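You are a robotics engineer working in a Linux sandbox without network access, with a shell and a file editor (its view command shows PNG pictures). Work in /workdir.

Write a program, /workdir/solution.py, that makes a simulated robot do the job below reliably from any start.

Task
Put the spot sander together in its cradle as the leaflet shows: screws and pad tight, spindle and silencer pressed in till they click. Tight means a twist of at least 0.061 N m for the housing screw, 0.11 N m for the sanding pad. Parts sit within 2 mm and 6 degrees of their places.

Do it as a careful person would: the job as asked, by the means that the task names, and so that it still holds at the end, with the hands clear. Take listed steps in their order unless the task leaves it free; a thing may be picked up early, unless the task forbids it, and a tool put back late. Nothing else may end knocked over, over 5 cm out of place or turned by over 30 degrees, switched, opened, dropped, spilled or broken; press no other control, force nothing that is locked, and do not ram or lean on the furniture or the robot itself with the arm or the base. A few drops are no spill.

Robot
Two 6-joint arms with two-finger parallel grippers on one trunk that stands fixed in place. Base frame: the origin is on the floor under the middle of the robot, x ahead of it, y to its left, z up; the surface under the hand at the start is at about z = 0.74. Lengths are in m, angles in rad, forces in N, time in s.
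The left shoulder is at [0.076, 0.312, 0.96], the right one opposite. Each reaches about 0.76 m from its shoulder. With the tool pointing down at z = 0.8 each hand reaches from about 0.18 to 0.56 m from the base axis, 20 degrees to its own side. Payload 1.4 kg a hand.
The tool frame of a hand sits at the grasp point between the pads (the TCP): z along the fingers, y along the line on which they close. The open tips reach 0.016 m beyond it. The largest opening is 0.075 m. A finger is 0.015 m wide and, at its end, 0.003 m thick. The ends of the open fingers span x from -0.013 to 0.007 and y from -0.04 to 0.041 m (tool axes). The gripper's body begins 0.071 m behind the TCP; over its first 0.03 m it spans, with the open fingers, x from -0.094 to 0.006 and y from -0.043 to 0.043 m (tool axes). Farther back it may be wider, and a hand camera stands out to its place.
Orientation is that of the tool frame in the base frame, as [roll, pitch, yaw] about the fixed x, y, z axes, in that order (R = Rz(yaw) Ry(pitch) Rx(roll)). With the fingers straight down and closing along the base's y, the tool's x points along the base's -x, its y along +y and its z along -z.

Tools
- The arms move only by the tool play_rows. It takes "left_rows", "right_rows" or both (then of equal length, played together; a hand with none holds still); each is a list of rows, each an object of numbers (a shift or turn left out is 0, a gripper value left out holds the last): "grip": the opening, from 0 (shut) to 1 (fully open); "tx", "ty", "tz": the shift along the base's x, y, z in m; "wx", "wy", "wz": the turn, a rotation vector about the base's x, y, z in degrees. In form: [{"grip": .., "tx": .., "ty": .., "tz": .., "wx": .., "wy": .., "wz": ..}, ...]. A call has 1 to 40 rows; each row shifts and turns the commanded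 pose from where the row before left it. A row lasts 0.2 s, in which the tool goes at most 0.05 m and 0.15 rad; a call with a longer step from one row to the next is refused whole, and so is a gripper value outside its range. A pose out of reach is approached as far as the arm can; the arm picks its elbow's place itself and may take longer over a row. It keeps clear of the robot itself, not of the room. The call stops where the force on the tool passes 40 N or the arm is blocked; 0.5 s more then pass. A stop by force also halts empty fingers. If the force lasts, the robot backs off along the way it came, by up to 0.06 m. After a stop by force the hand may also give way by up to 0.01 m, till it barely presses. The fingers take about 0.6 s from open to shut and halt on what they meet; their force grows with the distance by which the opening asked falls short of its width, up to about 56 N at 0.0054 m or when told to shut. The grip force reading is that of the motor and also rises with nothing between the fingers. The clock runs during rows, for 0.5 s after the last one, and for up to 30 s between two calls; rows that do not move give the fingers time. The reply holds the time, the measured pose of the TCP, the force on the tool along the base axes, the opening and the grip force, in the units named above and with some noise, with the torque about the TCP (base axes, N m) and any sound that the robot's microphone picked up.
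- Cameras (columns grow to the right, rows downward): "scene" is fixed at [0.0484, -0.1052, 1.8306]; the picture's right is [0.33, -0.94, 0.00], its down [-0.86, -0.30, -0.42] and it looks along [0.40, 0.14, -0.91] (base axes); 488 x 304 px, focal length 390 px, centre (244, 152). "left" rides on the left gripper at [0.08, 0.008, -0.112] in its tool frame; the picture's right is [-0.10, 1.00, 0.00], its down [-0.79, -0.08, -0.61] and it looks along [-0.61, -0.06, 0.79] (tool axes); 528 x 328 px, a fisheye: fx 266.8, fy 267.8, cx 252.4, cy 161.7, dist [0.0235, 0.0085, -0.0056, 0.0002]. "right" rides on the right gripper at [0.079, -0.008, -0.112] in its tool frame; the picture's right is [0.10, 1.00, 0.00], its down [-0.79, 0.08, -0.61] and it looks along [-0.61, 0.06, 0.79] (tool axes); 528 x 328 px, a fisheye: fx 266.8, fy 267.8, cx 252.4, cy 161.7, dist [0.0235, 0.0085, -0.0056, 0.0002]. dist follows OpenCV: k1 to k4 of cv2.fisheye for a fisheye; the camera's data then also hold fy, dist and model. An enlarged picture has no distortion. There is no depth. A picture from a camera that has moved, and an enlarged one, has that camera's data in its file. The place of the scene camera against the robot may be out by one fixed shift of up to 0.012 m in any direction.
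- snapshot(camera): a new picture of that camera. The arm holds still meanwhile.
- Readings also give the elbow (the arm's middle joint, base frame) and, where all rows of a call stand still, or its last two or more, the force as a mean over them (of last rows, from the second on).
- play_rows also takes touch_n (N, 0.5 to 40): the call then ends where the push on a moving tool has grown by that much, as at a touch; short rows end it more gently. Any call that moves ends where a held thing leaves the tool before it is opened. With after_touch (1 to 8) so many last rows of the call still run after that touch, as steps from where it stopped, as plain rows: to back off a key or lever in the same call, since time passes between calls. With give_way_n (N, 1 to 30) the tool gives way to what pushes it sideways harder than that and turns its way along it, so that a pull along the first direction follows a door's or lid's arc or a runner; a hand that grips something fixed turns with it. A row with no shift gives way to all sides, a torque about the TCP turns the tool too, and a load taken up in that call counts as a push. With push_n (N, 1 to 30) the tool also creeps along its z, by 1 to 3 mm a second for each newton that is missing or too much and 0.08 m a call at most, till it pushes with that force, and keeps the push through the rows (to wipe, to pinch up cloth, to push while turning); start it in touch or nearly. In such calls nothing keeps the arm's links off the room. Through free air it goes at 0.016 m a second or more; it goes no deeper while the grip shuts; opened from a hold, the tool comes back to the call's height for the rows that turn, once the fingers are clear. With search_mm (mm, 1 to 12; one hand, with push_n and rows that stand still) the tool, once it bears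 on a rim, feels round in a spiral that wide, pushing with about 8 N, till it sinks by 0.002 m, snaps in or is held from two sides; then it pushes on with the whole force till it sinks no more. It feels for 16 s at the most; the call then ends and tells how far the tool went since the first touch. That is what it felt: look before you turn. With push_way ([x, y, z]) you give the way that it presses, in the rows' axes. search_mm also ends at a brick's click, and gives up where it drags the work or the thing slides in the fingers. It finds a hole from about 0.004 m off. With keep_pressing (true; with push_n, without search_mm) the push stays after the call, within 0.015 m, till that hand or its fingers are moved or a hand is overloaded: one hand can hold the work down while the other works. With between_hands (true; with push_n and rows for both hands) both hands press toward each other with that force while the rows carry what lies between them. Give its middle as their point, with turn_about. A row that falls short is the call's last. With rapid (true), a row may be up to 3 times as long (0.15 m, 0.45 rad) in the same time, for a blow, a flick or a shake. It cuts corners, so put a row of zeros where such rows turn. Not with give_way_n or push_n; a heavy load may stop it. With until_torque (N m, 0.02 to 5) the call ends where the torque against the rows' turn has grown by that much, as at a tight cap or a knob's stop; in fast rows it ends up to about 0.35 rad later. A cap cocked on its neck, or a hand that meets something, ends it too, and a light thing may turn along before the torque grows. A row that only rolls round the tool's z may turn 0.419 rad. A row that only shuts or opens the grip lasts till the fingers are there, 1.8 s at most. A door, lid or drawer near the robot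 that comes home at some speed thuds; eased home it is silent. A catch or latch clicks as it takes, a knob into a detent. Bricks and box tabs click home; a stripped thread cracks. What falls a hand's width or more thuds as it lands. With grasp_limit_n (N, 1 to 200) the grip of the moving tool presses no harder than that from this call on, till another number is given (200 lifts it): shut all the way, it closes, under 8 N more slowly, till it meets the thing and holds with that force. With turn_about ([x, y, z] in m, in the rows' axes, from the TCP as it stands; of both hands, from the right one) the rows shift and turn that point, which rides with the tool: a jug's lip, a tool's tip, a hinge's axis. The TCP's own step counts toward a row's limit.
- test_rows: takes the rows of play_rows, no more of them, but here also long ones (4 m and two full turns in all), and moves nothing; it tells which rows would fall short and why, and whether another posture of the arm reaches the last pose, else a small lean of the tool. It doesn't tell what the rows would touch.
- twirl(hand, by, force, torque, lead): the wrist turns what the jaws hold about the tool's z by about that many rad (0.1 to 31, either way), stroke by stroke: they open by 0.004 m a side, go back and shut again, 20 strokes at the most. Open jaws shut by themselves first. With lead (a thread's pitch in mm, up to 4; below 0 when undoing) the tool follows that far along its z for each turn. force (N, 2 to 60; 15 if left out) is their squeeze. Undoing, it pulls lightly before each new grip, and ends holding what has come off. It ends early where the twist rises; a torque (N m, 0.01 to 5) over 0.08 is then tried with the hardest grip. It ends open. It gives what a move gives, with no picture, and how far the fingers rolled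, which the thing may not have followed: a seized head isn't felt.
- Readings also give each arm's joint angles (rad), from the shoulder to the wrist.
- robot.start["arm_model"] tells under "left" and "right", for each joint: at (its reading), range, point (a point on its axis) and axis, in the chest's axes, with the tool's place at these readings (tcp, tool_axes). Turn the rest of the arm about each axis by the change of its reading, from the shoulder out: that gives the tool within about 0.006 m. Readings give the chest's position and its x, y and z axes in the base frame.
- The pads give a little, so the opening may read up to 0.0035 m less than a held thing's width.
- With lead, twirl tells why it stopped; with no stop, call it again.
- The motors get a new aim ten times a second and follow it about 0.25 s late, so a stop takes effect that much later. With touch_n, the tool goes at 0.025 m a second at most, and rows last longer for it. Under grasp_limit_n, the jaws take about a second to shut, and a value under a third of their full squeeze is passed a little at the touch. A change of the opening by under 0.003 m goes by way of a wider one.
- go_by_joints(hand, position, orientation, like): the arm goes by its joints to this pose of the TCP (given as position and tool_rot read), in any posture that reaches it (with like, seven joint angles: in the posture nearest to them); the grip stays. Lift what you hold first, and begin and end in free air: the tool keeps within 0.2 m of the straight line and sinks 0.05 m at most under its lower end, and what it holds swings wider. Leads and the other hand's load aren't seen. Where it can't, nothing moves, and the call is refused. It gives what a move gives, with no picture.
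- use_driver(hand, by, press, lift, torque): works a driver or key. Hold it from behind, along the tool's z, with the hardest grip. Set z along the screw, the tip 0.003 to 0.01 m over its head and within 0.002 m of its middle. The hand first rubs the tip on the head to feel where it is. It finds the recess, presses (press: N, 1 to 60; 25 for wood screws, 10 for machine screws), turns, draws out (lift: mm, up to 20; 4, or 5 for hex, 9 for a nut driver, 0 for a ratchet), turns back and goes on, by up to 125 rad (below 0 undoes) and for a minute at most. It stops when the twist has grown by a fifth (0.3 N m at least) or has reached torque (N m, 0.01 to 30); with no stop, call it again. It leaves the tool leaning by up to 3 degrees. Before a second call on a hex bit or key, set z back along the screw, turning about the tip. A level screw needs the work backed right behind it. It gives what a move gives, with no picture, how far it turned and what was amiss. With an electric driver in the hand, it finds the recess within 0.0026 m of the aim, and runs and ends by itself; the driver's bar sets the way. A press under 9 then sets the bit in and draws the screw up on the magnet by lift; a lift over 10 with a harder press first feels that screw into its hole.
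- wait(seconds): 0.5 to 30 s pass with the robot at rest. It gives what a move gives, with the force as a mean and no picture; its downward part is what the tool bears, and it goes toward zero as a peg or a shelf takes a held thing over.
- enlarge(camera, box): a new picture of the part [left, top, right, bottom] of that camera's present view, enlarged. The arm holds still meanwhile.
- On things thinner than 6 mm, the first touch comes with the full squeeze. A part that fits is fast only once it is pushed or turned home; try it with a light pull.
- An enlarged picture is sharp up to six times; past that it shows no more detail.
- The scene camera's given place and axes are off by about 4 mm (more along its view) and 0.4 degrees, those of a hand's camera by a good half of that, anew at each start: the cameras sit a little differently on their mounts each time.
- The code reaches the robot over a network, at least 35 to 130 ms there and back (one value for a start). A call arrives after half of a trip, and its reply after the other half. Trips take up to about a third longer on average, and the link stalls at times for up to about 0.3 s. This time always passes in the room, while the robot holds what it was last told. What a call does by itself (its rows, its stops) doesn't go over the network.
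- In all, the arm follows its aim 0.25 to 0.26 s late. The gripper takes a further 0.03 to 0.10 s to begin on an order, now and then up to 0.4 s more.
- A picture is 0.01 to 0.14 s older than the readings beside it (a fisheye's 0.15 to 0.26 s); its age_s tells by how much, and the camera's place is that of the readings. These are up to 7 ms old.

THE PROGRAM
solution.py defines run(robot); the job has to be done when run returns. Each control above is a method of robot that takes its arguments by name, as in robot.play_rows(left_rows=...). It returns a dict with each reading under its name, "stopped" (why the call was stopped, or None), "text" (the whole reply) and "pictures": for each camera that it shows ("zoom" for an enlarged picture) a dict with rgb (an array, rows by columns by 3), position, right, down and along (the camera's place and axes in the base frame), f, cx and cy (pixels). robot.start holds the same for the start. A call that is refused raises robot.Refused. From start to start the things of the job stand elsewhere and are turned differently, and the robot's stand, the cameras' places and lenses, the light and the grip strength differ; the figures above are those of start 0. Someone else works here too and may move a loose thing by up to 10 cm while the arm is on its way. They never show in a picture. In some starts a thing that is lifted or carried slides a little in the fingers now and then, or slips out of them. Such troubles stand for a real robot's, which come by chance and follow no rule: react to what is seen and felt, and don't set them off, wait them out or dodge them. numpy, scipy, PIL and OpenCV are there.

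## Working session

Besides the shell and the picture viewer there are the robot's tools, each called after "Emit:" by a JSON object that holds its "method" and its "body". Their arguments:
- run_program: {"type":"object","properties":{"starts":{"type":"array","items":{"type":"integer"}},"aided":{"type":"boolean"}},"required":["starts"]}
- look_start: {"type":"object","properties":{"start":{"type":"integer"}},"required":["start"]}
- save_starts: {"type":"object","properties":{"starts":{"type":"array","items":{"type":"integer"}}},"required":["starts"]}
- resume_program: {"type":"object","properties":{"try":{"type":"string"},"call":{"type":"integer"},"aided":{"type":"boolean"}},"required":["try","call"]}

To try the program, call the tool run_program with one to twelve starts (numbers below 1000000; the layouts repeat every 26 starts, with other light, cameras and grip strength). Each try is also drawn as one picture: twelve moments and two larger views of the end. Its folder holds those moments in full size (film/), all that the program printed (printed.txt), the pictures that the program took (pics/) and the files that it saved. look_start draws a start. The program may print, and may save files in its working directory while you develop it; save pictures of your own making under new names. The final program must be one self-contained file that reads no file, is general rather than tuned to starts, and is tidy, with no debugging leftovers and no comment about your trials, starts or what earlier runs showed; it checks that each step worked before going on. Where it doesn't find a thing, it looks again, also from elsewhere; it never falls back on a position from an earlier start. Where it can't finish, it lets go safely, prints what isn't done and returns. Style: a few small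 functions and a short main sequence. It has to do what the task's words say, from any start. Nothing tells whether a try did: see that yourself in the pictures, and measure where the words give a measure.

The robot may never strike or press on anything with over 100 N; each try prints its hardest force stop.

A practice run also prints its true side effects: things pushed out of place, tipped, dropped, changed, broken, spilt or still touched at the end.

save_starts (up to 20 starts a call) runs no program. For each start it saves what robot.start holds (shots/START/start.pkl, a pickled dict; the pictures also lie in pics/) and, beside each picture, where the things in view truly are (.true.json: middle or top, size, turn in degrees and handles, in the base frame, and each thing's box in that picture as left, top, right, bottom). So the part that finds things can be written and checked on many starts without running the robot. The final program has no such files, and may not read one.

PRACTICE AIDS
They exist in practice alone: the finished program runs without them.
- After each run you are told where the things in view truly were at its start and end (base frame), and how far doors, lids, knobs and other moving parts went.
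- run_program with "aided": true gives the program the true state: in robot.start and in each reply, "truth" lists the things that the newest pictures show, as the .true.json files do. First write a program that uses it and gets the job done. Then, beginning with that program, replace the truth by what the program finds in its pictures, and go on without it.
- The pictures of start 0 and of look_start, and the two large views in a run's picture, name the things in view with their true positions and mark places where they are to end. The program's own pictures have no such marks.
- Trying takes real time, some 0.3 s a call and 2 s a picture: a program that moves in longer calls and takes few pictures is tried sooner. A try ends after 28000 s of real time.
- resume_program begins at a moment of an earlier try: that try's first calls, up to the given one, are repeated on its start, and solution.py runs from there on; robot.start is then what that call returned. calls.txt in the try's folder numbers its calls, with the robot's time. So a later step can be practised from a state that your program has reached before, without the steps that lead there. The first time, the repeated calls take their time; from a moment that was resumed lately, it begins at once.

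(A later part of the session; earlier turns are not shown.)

View /workdir/v/a.png

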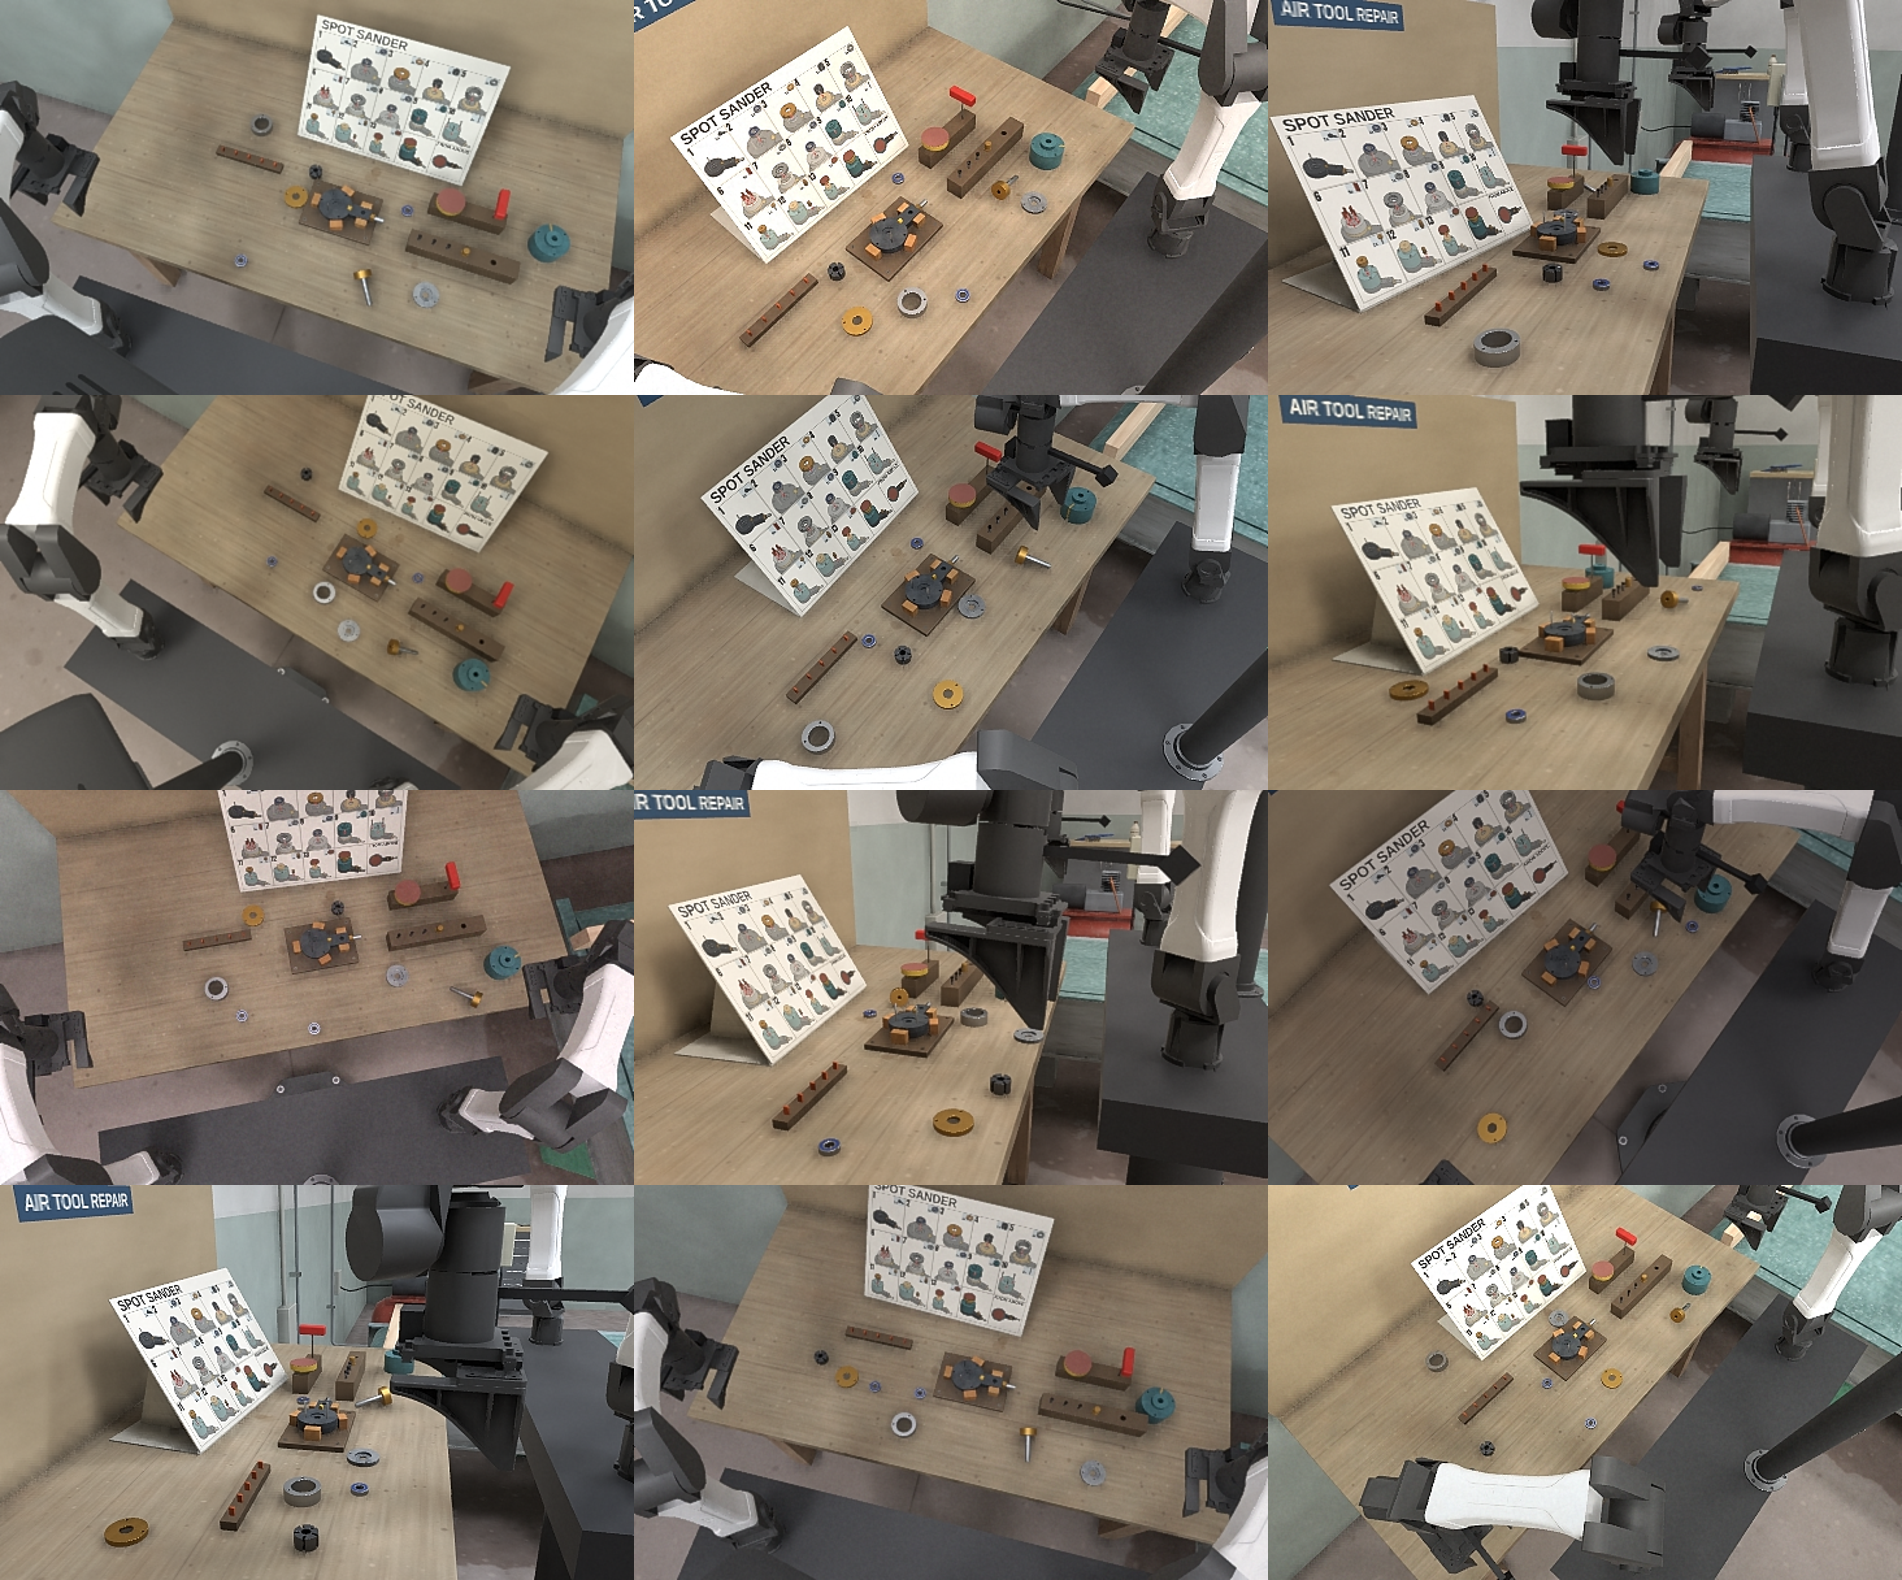

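```bash
cd /workdir; cat > tools/lay2.py <<'E'
import pickle,sys,json,numpy as np,glob
seen={}
for s in range(20):
    th={}
    for f in glob.glob(f'shots/{s}/pics/*.true.json'):
        for x in json.load(open(f))['things']:
            th[(x['name'],tuple(x['centre']))]=x
            seen.setdefault(x['name'],x)
    sc=[x['centre'] for x in th.values() if x['name']=='housing screw']
    o=np.array(max(sc,key=lambda c:c[1]))
    d=pickle.load(open(f'shots/{s}/start.pkl','rb'))
    print(s,o,[(x['name'][:9],np.round(np.array(x['centre'])-o,3)[:2].tolist(),x['yaw']) for x in th.values() if x['name'] in('sander head','sanding pad','exhaust silencer','tee handle hex key')],sorted([np.round(np.array(x['centre'])-o,3)[:2].tolist() for x in th.values() if x['name']=='rotor vane'])[-1:])
for k,v in seen.items(): print(v)
print(d.keys())
for s in range(0,20,3):
    d=pickle.load(open(f'shots/{s}/start.pkl','rb'))
    for c in('left','right'):
        p=d['pictures'][c]; print(s,c,p['f'],p['fy'],p['cx'],p['cy'],p['dist'],p['rgb'].shape)
E
python3 tools/lay2.py; cat runs/002_start0/calls.txt
```

```text
0 [ 0.485 -0.19   0.777] [('exhaust s', [0.0, -0.102], -90.0), ('sanding p', [0.105, -0.045], -90.0), ('tee handl', [0.104, -0.143], -90.0)] []
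1 [ 0.485 -0.24   0.777] [('exhaust s', [0.0, -0.102], -90.0), ('sanding p', [0.105, -0.045], -90.0), ('tee handl', [0.104, -0.143], -90.0)] []
2 [ 0.485 -0.19   0.777] [('exhaust s', [0.0, -0.102], -90.0), ('sanding p', [0.105, -0.045], -90.0), ('sander he', [0.025, 0.161], -90.0)] [[0.085, 0.508]]
3 [ 0.485 -0.19   0.777] [('exhaust s', [0.0, -0.102], -90.0), ('sanding p', [0.105, -0.045], -90.0), ('tee handl', [0.104, -0.143], -90.0)] []
4 [ 0.485 -0.24   0.777] [('exhaust s', [0.0, -0.102], -90.0), ('sanding p', [0.105, -0.045], -90.0), ('sander he', [0.025, 0.161], -90.0)] [[0.085, 0.508]]
5 [ 0.485 -0.14   0.777] [('exhaust s', [0.0, -0.102], -90.0), ('sanding p', [0.105, -0.045], -90.0), ('tee handl', [0.104, -0.143], -90.0)] [[0.085, 0.508]]
6 [ 0.485 -0.29   0.777] [('exhaust s', [0.0, -0.102], -90.0), ('sanding p', [0.105, -0.045], -90.0), ('tee handl', [0.104, -0.143], -90.0)] []
7 [ 0.485 -0.09   0.777] [('exhaust s', [0.0, -0.102], -90.0), ('sanding p', [0.105, -0.045], -90.0), ('tee handl', [0.104, -0.143], -90.0)] [[0.085, 0.508]]
8 [ 0.485 -0.24   0.777] [('exhaust s', [0.0, -0.102], -90.0), ('sanding p', [0.105, -0.045], -90.0), ('sander he', [0.025, 0.161], -90.0), ('tee handl', [0.104, -0.143], -90.0)] []
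9 [ 0.485 -0.19   0.777] [('exhaust s', [0.0, -0.102], -90.0), ('sanding p', [0.105, -0.045], -90.0), ('tee handl', [0.104, -0.143], -90.0)] [[0.085, 0.508]]
10 [ 0.485 -0.19   0.777] [('exhaust s', [0.0, -0.102], -90.0), ('sanding p', [0.105, -0.045], -90.0)] [[0.085, 0.508]]
11 [ 0.485 -0.19   0.777] [('exhaust s', [0.0, -0.102], -90.0), ('sanding p', [0.105, -0.045], -90.0), ('tee handl', [0.104, -0.143], -90.0)] []
12 [ 0.485 -0.19   0.777] [('exhaust s', [0.0, -0.102], -90.0), ('sanding p', [0.105, -0.045], -90.0), ('sander he', [0.025, 0.161], -90.0), ('tee handl', [0.104, -0.143], -90.0)] []
13 [ 0.485 -0.19   0.777] [('exhaust s', [0.0, -0.102], -90.0), ('sanding p', [0.105, -0.045], -90.0), ('sander he', [0.025, 0.161], -90.0), ('tee handl', [0.104, -0.143], -90.0)] []
14 [ 0.485 -0.24   0.777] [('exhaust s', [0.0, -0.102], -90.0), ('sanding p', [0.105, -0.045], -90.0), ('tee handl', [0.104, -0.143], -90.0)] []
15 [ 0.485 -0.29   0.777] [('exhaust s', [0.0, -0.102], -90.0), ('sanding p', [0.105, -0.045], -90.0), ('tee handl', [0.104, -0.143], -90.0)] []
16 [ 0.485 -0.19   0.777] [('exhaust s', [0.0, -0.102], -90.0), ('sanding p', [0.105, -0.045], -90.0), ('tee handl', [0.104, -0.143], -90.0)] []
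17 [ 0.485 -0.19   0.777] [('exhaust s', [0.0, -0.102], -90.0), ('sanding p', [0.105, -0.045], -90.0), ('sander he', [0.025, 0.161], -90.0)] [[0.085, 0.508]]
18 [ 0.485 -0.19   0.777] [] [[0.085, 0.508]]
19 [ 0.435 -0.34   0.777] [('exhaust s', [0.0, -0.102], -90.0), ('sanding p', [0.105, -0.045], -90.0), ('sander he', [0.025, 0.161], -90.0)] [[0.085, 0.508]]
{'name': 'ball bearing', 'centre': [0.324, 0.17, 0.744], 'size': [0.028, 0.028, 0.008], 'yaw': 142.0, 'tilt': 0, 'foot_top_z': [0.74, 0.748], 'box': [181, 196, 191, 206]}
{'name': 'bronze end plate', 'centre': [0.512, 0.108, 0.744], 'size': [0.056, 0.056, 0.008], 'yaw': -149.0, 'tilt': 0, 'foot_top_z': [0.74, 0.748], 'box': [219, 143, 237, 160]}
{'name': 'slotted rotor', 'centre': [0.586, 0.084, 0.751], 'size': [0.032, 0.032, 0.022], 'yaw': -70.0, 'tilt': 0, 'foot_top_z': [0.74, 0.762], 'box': [238, 126, 248, 138]}
{'name': 'motor cylinder', 'centre': [0.67, 0.258, 0.75], 'size': [0.056, 0.056, 0.02], 'yaw': -108.0, 'tilt': 0, 'foot_top_z': [0.74, 0.76], 'box': [193, 88, 210, 105]}
{'name': 'grey end plate', 'centre': [0.382, -0.239, 0.744], 'size': [0.056, 0.056, 0.008], 'yaw': 5.0, 'tilt': 0, 'foot_top_z': [0.74, 0.748], 'box': [318, 217, 338, 237]}
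{'name': 'motor housing', 'centre': [0.578, -0.467, 0.768], 'size': [0.076, 0.076, 0.056], 'yaw': 14.0, 'tilt': 0, 'foot_top_z': [0.74, 0.796], 'box': [406, 172, 439, 202]}
{'name': 'housing screw', 'centre': [0.485, -0.19, 0.777], 'size': [0.008, 0.008, 0.055], 'yaw': -90.0, 'tilt': 0, 'foot_top_z': [0.749, 0.804]}
{'name': 'sander spindle', 'centre': [0.351, -0.112, 0.754], 'size': [0.04, 0.04, 0.076], 'yaw': 113.0, 'tilt': 76, 'foot_top_z': [0.718, 0.79], 'box': [272, 207, 287, 236]}
{'name': 'exhaust silencer', 'centre': [0.485, -0.292, 0.79], 'size': [0.016, 0.016, 0.029], 'yaw': -90.0, 'tilt': 0, 'foot_top_z': [0.776, 0.805], 'box': [355, 191, 362, 198]}
{'name': 'sanding pad', 'centre': [0.59, -0.235, 0.789], 'size': [0.062, 0.062, 0.027], 'yaw': -90.0, 'tilt': 0, 'foot_top_z': [0.776, 0.803], 'box': [336, 145, 358, 166]}
{'name': 'tee handle hex key', 'centre': [0.589, -0.333, 0.806], 'size': [0.02, 0.064, 0.122], 'yaw': -90.0, 'tilt': 2, 'foot_top_z': [0.744, 0.868], 'box': [379, 145, 393, 169]}
{'name': 'rotor vane', 'centre': [0.57, 0.318, 0.757], 'size': [0.008, 0.003, 0.019], 'yaw': 0.0, 'tilt': 0, 'foot_top_z': [0.747, 0.766], 'box': [129, 232, 134, 240]}
{'name': 'sander head', 'centre': [0.51, -0.029, 0.782], 'size': [0.154, 0.076, 0.06], 'yaw': -90.0, 'tilt': 0, 'foot_top_z': [0.752, 0.812], 'box': [207, 162, 239, 189]}
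dict_keys(['stopped', 'text', 'time_s', 'left_position', 'left_tool_rot', 'left_contact_force', 'left_ft_torque', 'left_grip_width', 'left_grip_force', 'left_joint angles', 'left_elbow', 'right_position', 'right_tool_rot', 'right_contact_force', 'right_ft_torque', 'right_grip_width', 'right_grip_force', 'right_joint angles', 'right_elbow', 'chest position', 'chest axes', 'pictures', 'arm_model'])
0 left 266.8 267.8 252.4 161.7 [ 0.0235  0.0085 -0.0056  0.0002] (328, 528, 3)
0 right 266.8 267.8 252.4 161.7 [ 0.0235  0.0085 -0.0056  0.0002] (328, 528, 3)
3 left 266.8 267.8 252.4 161.7 [ 0.0235  0.0085 -0.0056  0.0002] (328, 528, 3)
3 right 266.8 267.8 252.4 161.7 [ 0.0235  0.0085 -0.0056  0.0002] (328, 528, 3)
6 left 266.8 267.8 252.4 161.7 [ 0.0235  0.0085 -0.0056  0.0002] (328, 528, 3)
6 right 266.8 267.8 252.4 161.7 [ 0.0235  0.0085 -0.0056  0.0002] (328, 528, 3)
9 left 266.8 267.8 252.4 161.7 [ 0.0235  0.0085 -0.0056  0.0002] (328, 528, 3)
9 right 266.8 267.8 252.4 161.7 [ 0.0235  0.0085 -0.0056  0.0002] (328, 528, 3)
12 left 266.8 267.8 252.4 161.7 [ 0.0235  0.0085 -0.0056  0.0002] (328, 528, 3)
12 right 266.8 267.8 252.4 161.7 [ 0.0235  0.0085 -0.0056  0.0002] (328, 528, 3)
15 left 266.8 267.8 252.4 161.7 [ 0.0235  0.0085 -0.0056  0.0002] (328, 528, 3)
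15 right 266.8 267.8 252.4 161.7 [ 0.0235  0.0085 -0.0056  0.0002] (328, 528, 3)
18 left 266.8 267.8 252.4 161.7 [ 0.0235  0.0085 -0.0056  0.0002] (328, 528, 3)
18 right 266.8 267.8 252.4 161.7 [ 0.0235  0.0085 -0.0056  0.0002] (328, 528, 3)
1 0.0 s enlarge
2 0.2 s enlarge
3 0.3 s enlarge
4 0.4 s enlarge
5 0.5 s enlarge
6 0.6 s enlarge
7 0.8 s enlarge
8 0.9 s enlarge
9 1.1 s enlarge
10 1.2 s enlarge
11 1.3 s enlarge
```

View /workdir/v/b.png

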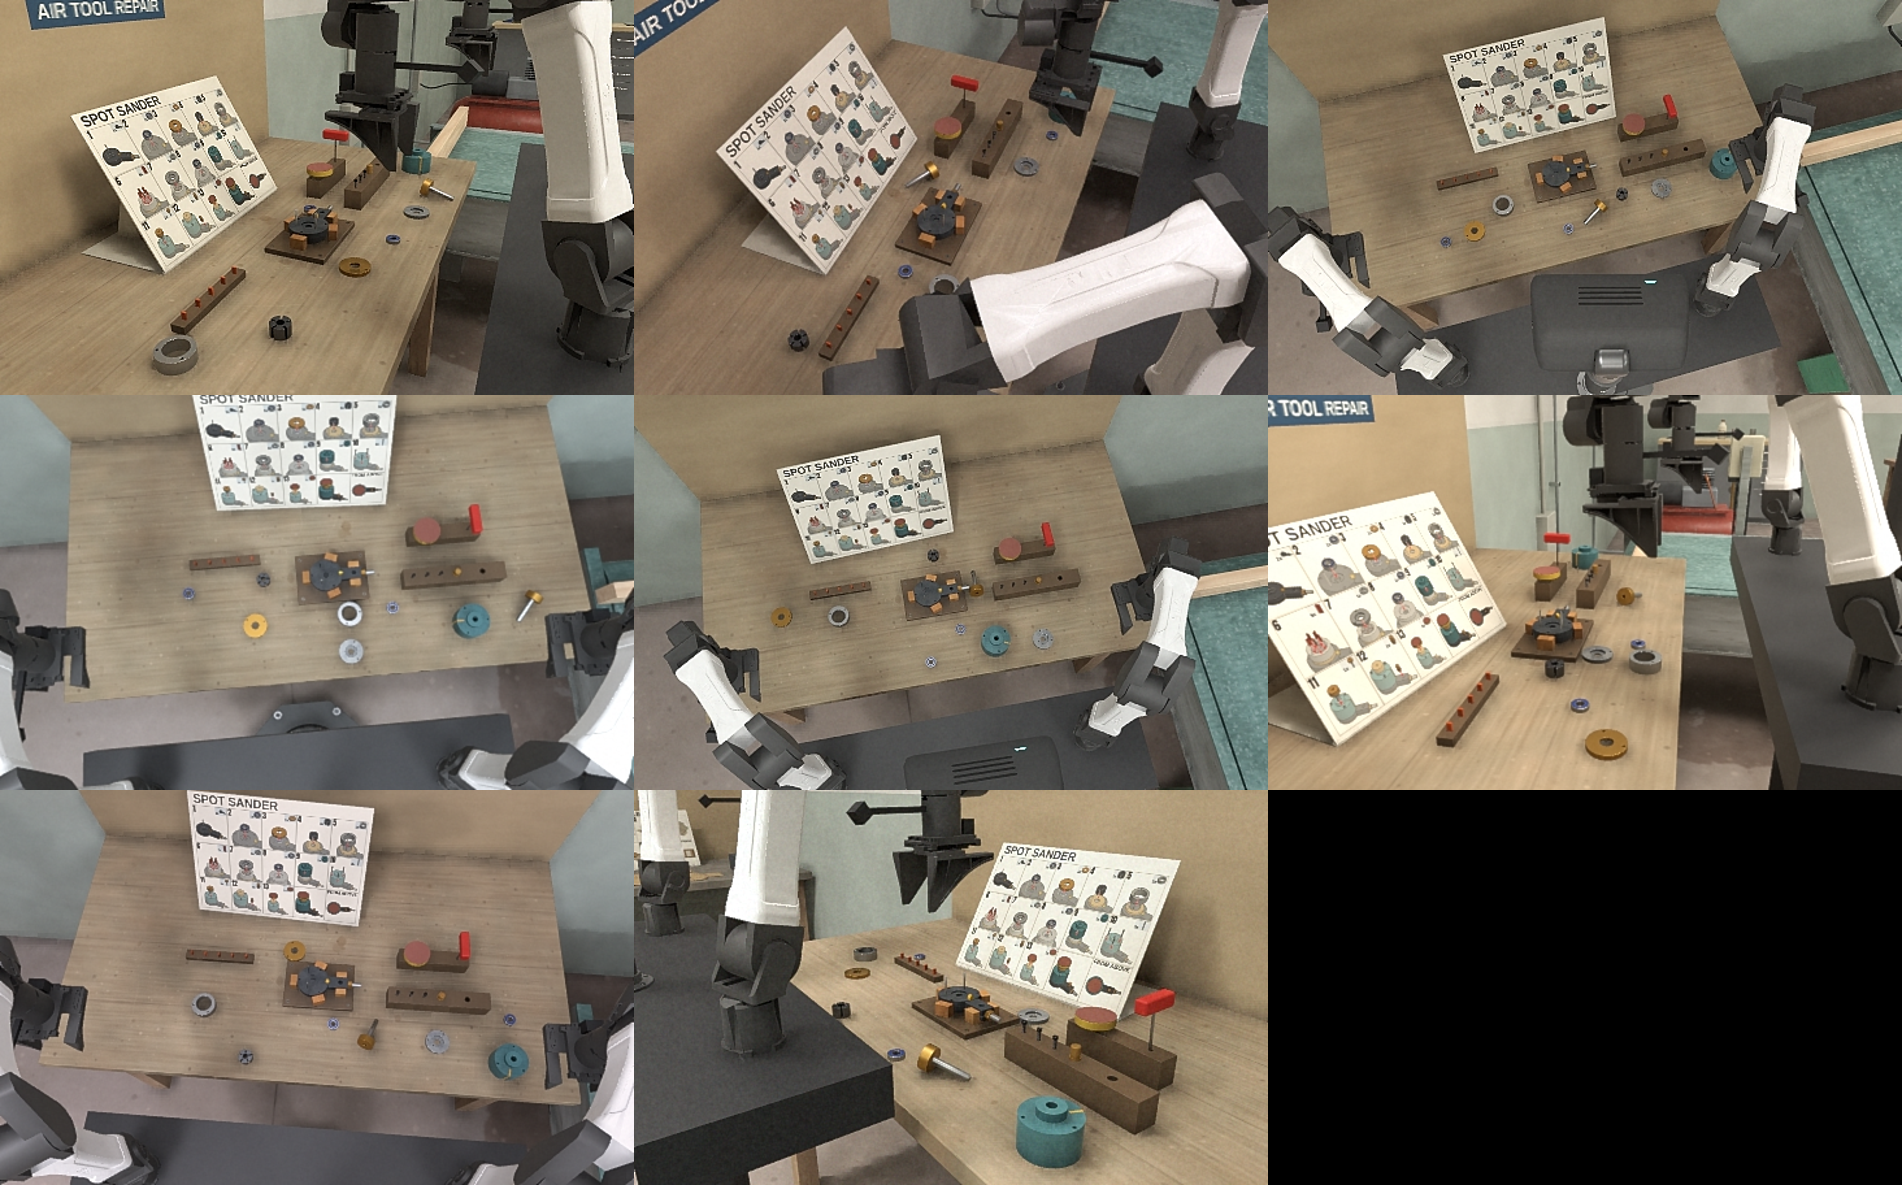

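```bash
cd /workdir; cat > solution.py <<'E'
import numpy as np, time, os, pickle
from PIL import Image
from scipy.spatial.transform import Rotation as Rot
def run(robot):
    print(os.getcwd(), [a for a in dir(robot) if not a.startswith('_')])
    def show(tag,r,h='left'):
        print(tag,r['time_s'],r[h+'_position'],r[h+'_tool_rot'],r[h+'_joint angles'],r[h+'_contact_force'],r['stopped'],list(r.get('pictures',{}).keys()),'%.1f'%(time.time()-t0))
    t0=time.time()
    s=robot.start
    d=np.array([0.51,0.01,0.87])-s['left_position']
    n=14
    r=robot.play_rows(left_rows=[dict(tx=d[0]/n,ty=d[1]/n,tz=d[2]/n)]*n)
    print(r['text']); print(r.keys())
    show('go',r)
    r=robot.wait(seconds=1); show('wait',r)
    r=robot.play_rows(left_rows=[{}]); show('zero',r)
    r=robot.play_rows(left_rows=[{}]); show('zero',r)
    for ax in 'xyz':
        for st in [.001]*6+[-.001]*12+[.001]*6:
            r=robot.play_rows(left_rows=[{'t'+ax:st}]); show(ax+str(st),r)
    r=robot.snapshot(camera='left'); print(r.keys(), r['text'],time.time()-t0)
    for b in ([132,40,396,204],[200,60,320,135],[0,0,528,328]):
        r=robot.enlarge(camera='left',box=b); print({k:v for k,v in r['pictures']['zoom'].items() if k!='rgb'},r['text'],time.time()-t0)
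    print(robot.test_rows(left_rows=[dict(tx=.1),dict(tx=.2),dict(wz=170)]))
E
```

```text
(no output)
```

Emit:
{"method": "run_program", "body": {"starts": [0]}}

```text
start 0: the program ran to its end; ended at 62 s after 81 calls; force stops 0; side effects: none; picture: runs/003_start0/film.png
truly, at the start (base frame, m): ball bearing middle [0.324, 0.17, 0.744], turned 142.0 degrees; ball bearing middle [0.562, -0.151, 0.744], turned -36.0 degrees; bronze end plate middle [0.512, 0.108, 0.744], turned -149.0 degrees; slotted rotor middle [0.586, 0.084, 0.751], turned -70.0 degrees; motor cylinder middle [0.67, 0.258, 0.75], turned -108.0 degrees; grey end plate middle [0.382, -0.239, 0.744], turned 5.0 degrees; motor housing middle [0.578, -0.467, 0.768], turned 14.0 degrees; housing screw middle [0.485, -0.19, 0.777], turned -90.0 degrees; housing screw middle [0.485, -0.222, 0.777], turned -90.0 degrees; housing screw middle [0.485, -0.254, 0.777], turned -90.0 degrees; sander spindle middle [0.351, -0.112, 0.754], turned 113.0 degrees; exhaust silencer middle [0.485, -0.292, 0.79], turned -90.0 degrees; sanding pad middle [0.59, -0.235, 0.789], turned -90.0 degrees; tee handle hex key middle [0.589, -0.333, 0.806], turned -90.0 degrees
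truly, at the end (base frame, m): ball bearing middle [0.324, 0.17, 0.744], turned 142.0 degrees; ball bearing middle [0.562, -0.151, 0.744], turned -36.0 degrees; bronze end plate middle [0.512, 0.108, 0.744], turned -149.0 degrees; slotted rotor middle [0.586, 0.084, 0.751], turned -70.0 degrees; motor cylinder middle [0.67, 0.258, 0.75], turned -108.0 degrees; rotor vane middle [0.57, 0.318, 0.757], turned 0.0 degrees; rotor vane middle [0.57, 0.284, 0.757], turned 0.0 degrees; rotor vane middle [0.57, 0.25, 0.757], turned 0.0 degrees; rotor vane middle [0.57, 0.216, 0.757], turned 0.0 degrees; grey end plate middle [0.382, -0.239, 0.744], turned 5.0 degrees; motor housing middle [0.578, -0.467, 0.768], turned 14.0 degrees; housing screw middle [0.485, -0.19, 0.777], turned -90.0 degrees; housing screw middle [0.485, -0.222, 0.777], turned -90.0 degrees; housing screw middle [0.485, -0.254, 0.777], turned -90.0 degrees; sander spindle middle [0.351, -0.112, 0.754], turned 113.0 degrees; exhaust silencer middle [0.485, -0.292, 0.79], turned -90.0 degrees
574, 0.463] [1.4, -1.6, -0.9] None [] 64.0
z-0.001 56.0 [0.4674, 0.0772, 0.877] [3.136, -0.002, -3.138] [0.459, 1.091, 0.0, 0.579, 1.475, 1.574, 0.463] [-1.2, 0.5, -0.8] None [] 65.0
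z-0.001 56.8 [0.4677, 0.0763, 0.8768] [3.138, 0.004, -3.14] [0.461, 1.089, 0.0, 0.583, 1.468, 1.574, 0.463] [7.5, -4.6, 0.1] None [] 65.9
z0.001 57.5 [0.468, 0.0771, 0.8763] [3.138, 0.002, -3.138] [0.459, 1.091, 0.0, 0.583, 1.468, 1.574, 0.463] [2.1, -1.5, 0.2] None [] 66.6
z0.001 58.3 [0.4679, 0.0772, 0.8786] [3.138, 0.002, -3.138] [0.459, 1.091, 0.0, 0.572, 1.478, 1.574, 0.463] [-1.7, 0.4, -0.3] None [] 67.6
z0.001 59.0 [0.4681, 0.0766, 0.8797] [3.14, 0.005, -3.138] [0.459, 1.091, 0.0, 0.567, 1.48, 1.574, 0.463] [-1.7, -0.6, -0.9] None [] 68.5
z0.001 59.8 [0.4682, 0.077, 0.8805] [3.14, 0.005, -3.138] [0.459, 1.091, 0.0, 0.565, 1.484, 1.574, 0.463] [-0.7, -1.1, -0.3] None [] 69.8
z0.001 60.6 [0.4672, 0.0773, 0.8803] [3.138, 0.0, -3.138] [0.459, 1.091, 0.0, 0.565, 1.487, 1.574, 0.463] [-8.0, 3.6, -1.6] None [] 70.8
z0.001 61.4 [0.4678, 0.077, 0.8838] [3.14, 0.005, -3.138] [0.459, 1.091, 0.0, 0.55, 1.496, 1.574, 0.463] [-1.1, 0.1, -0.2] None [] 71.6
dict_keys(['stopped', 'text', 'taken', 'pictures']) taken 73.09977555274963
{'position': array([0.3883, 0.0846, 0.9941]), 'right': array([0.0952, 0.9954, 0.0021]), 'down': array([ 0.784 , -0.0763,  0.6161]), 'along': array([ 0.6134, -0.0569, -0.7877]), 'f': 456.9, 'cx': 236.5, 'cy': 346.8, 'age_s': 0.207} 1.71 times; it has an f, cx and cy of its own 74.48541617393494
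{'position': array([0.3883, 0.0846, 0.9942]), 'right': array([0.0952, 0.9954, 0.0021]), 'down': array([ 0.7839, -0.0763,  0.6162]), 'along': array([ 0.6134, -0.0569, -0.7877]), 'f': 1101.8, 'cx': 229.3, 'cy': 542.7, 'age_s': 0.224} 4.13 times; it has an f, cx and cy of its own 75.75358128547668
{'position': array([0.3883, 0.0846, 0.9942]), 'right': array([0.0952, 0.9954, 0.0021]), 'down': array([ 0.7839, -0.0762,  0.6162]), 'along': array([ 0.6135, -0.0569, -0.7877]), 'f': 123.1, 'cx': 263.8, 'cy': 263.8, 'age_s': 0.197} 0.46 times; it has an f, cx and cy of its own 76.86350560188293
{'stopped': None, 'text': 'left hand would fall short: row 1, 2, 3 (row 1: joint 4 at its end (1 is at the shoulder); short by 0.095 m and 0.0 rad; no clear posture reaches the last pose from here)', 'left hand would fall short': 'row 1, 2, 3 (row 1: joint 4 at its end (1 is at the shoulder); short by 0.095 m and 0.0 rad; no clear posture reaches the last pose from here)', 'pictures': {}}
```

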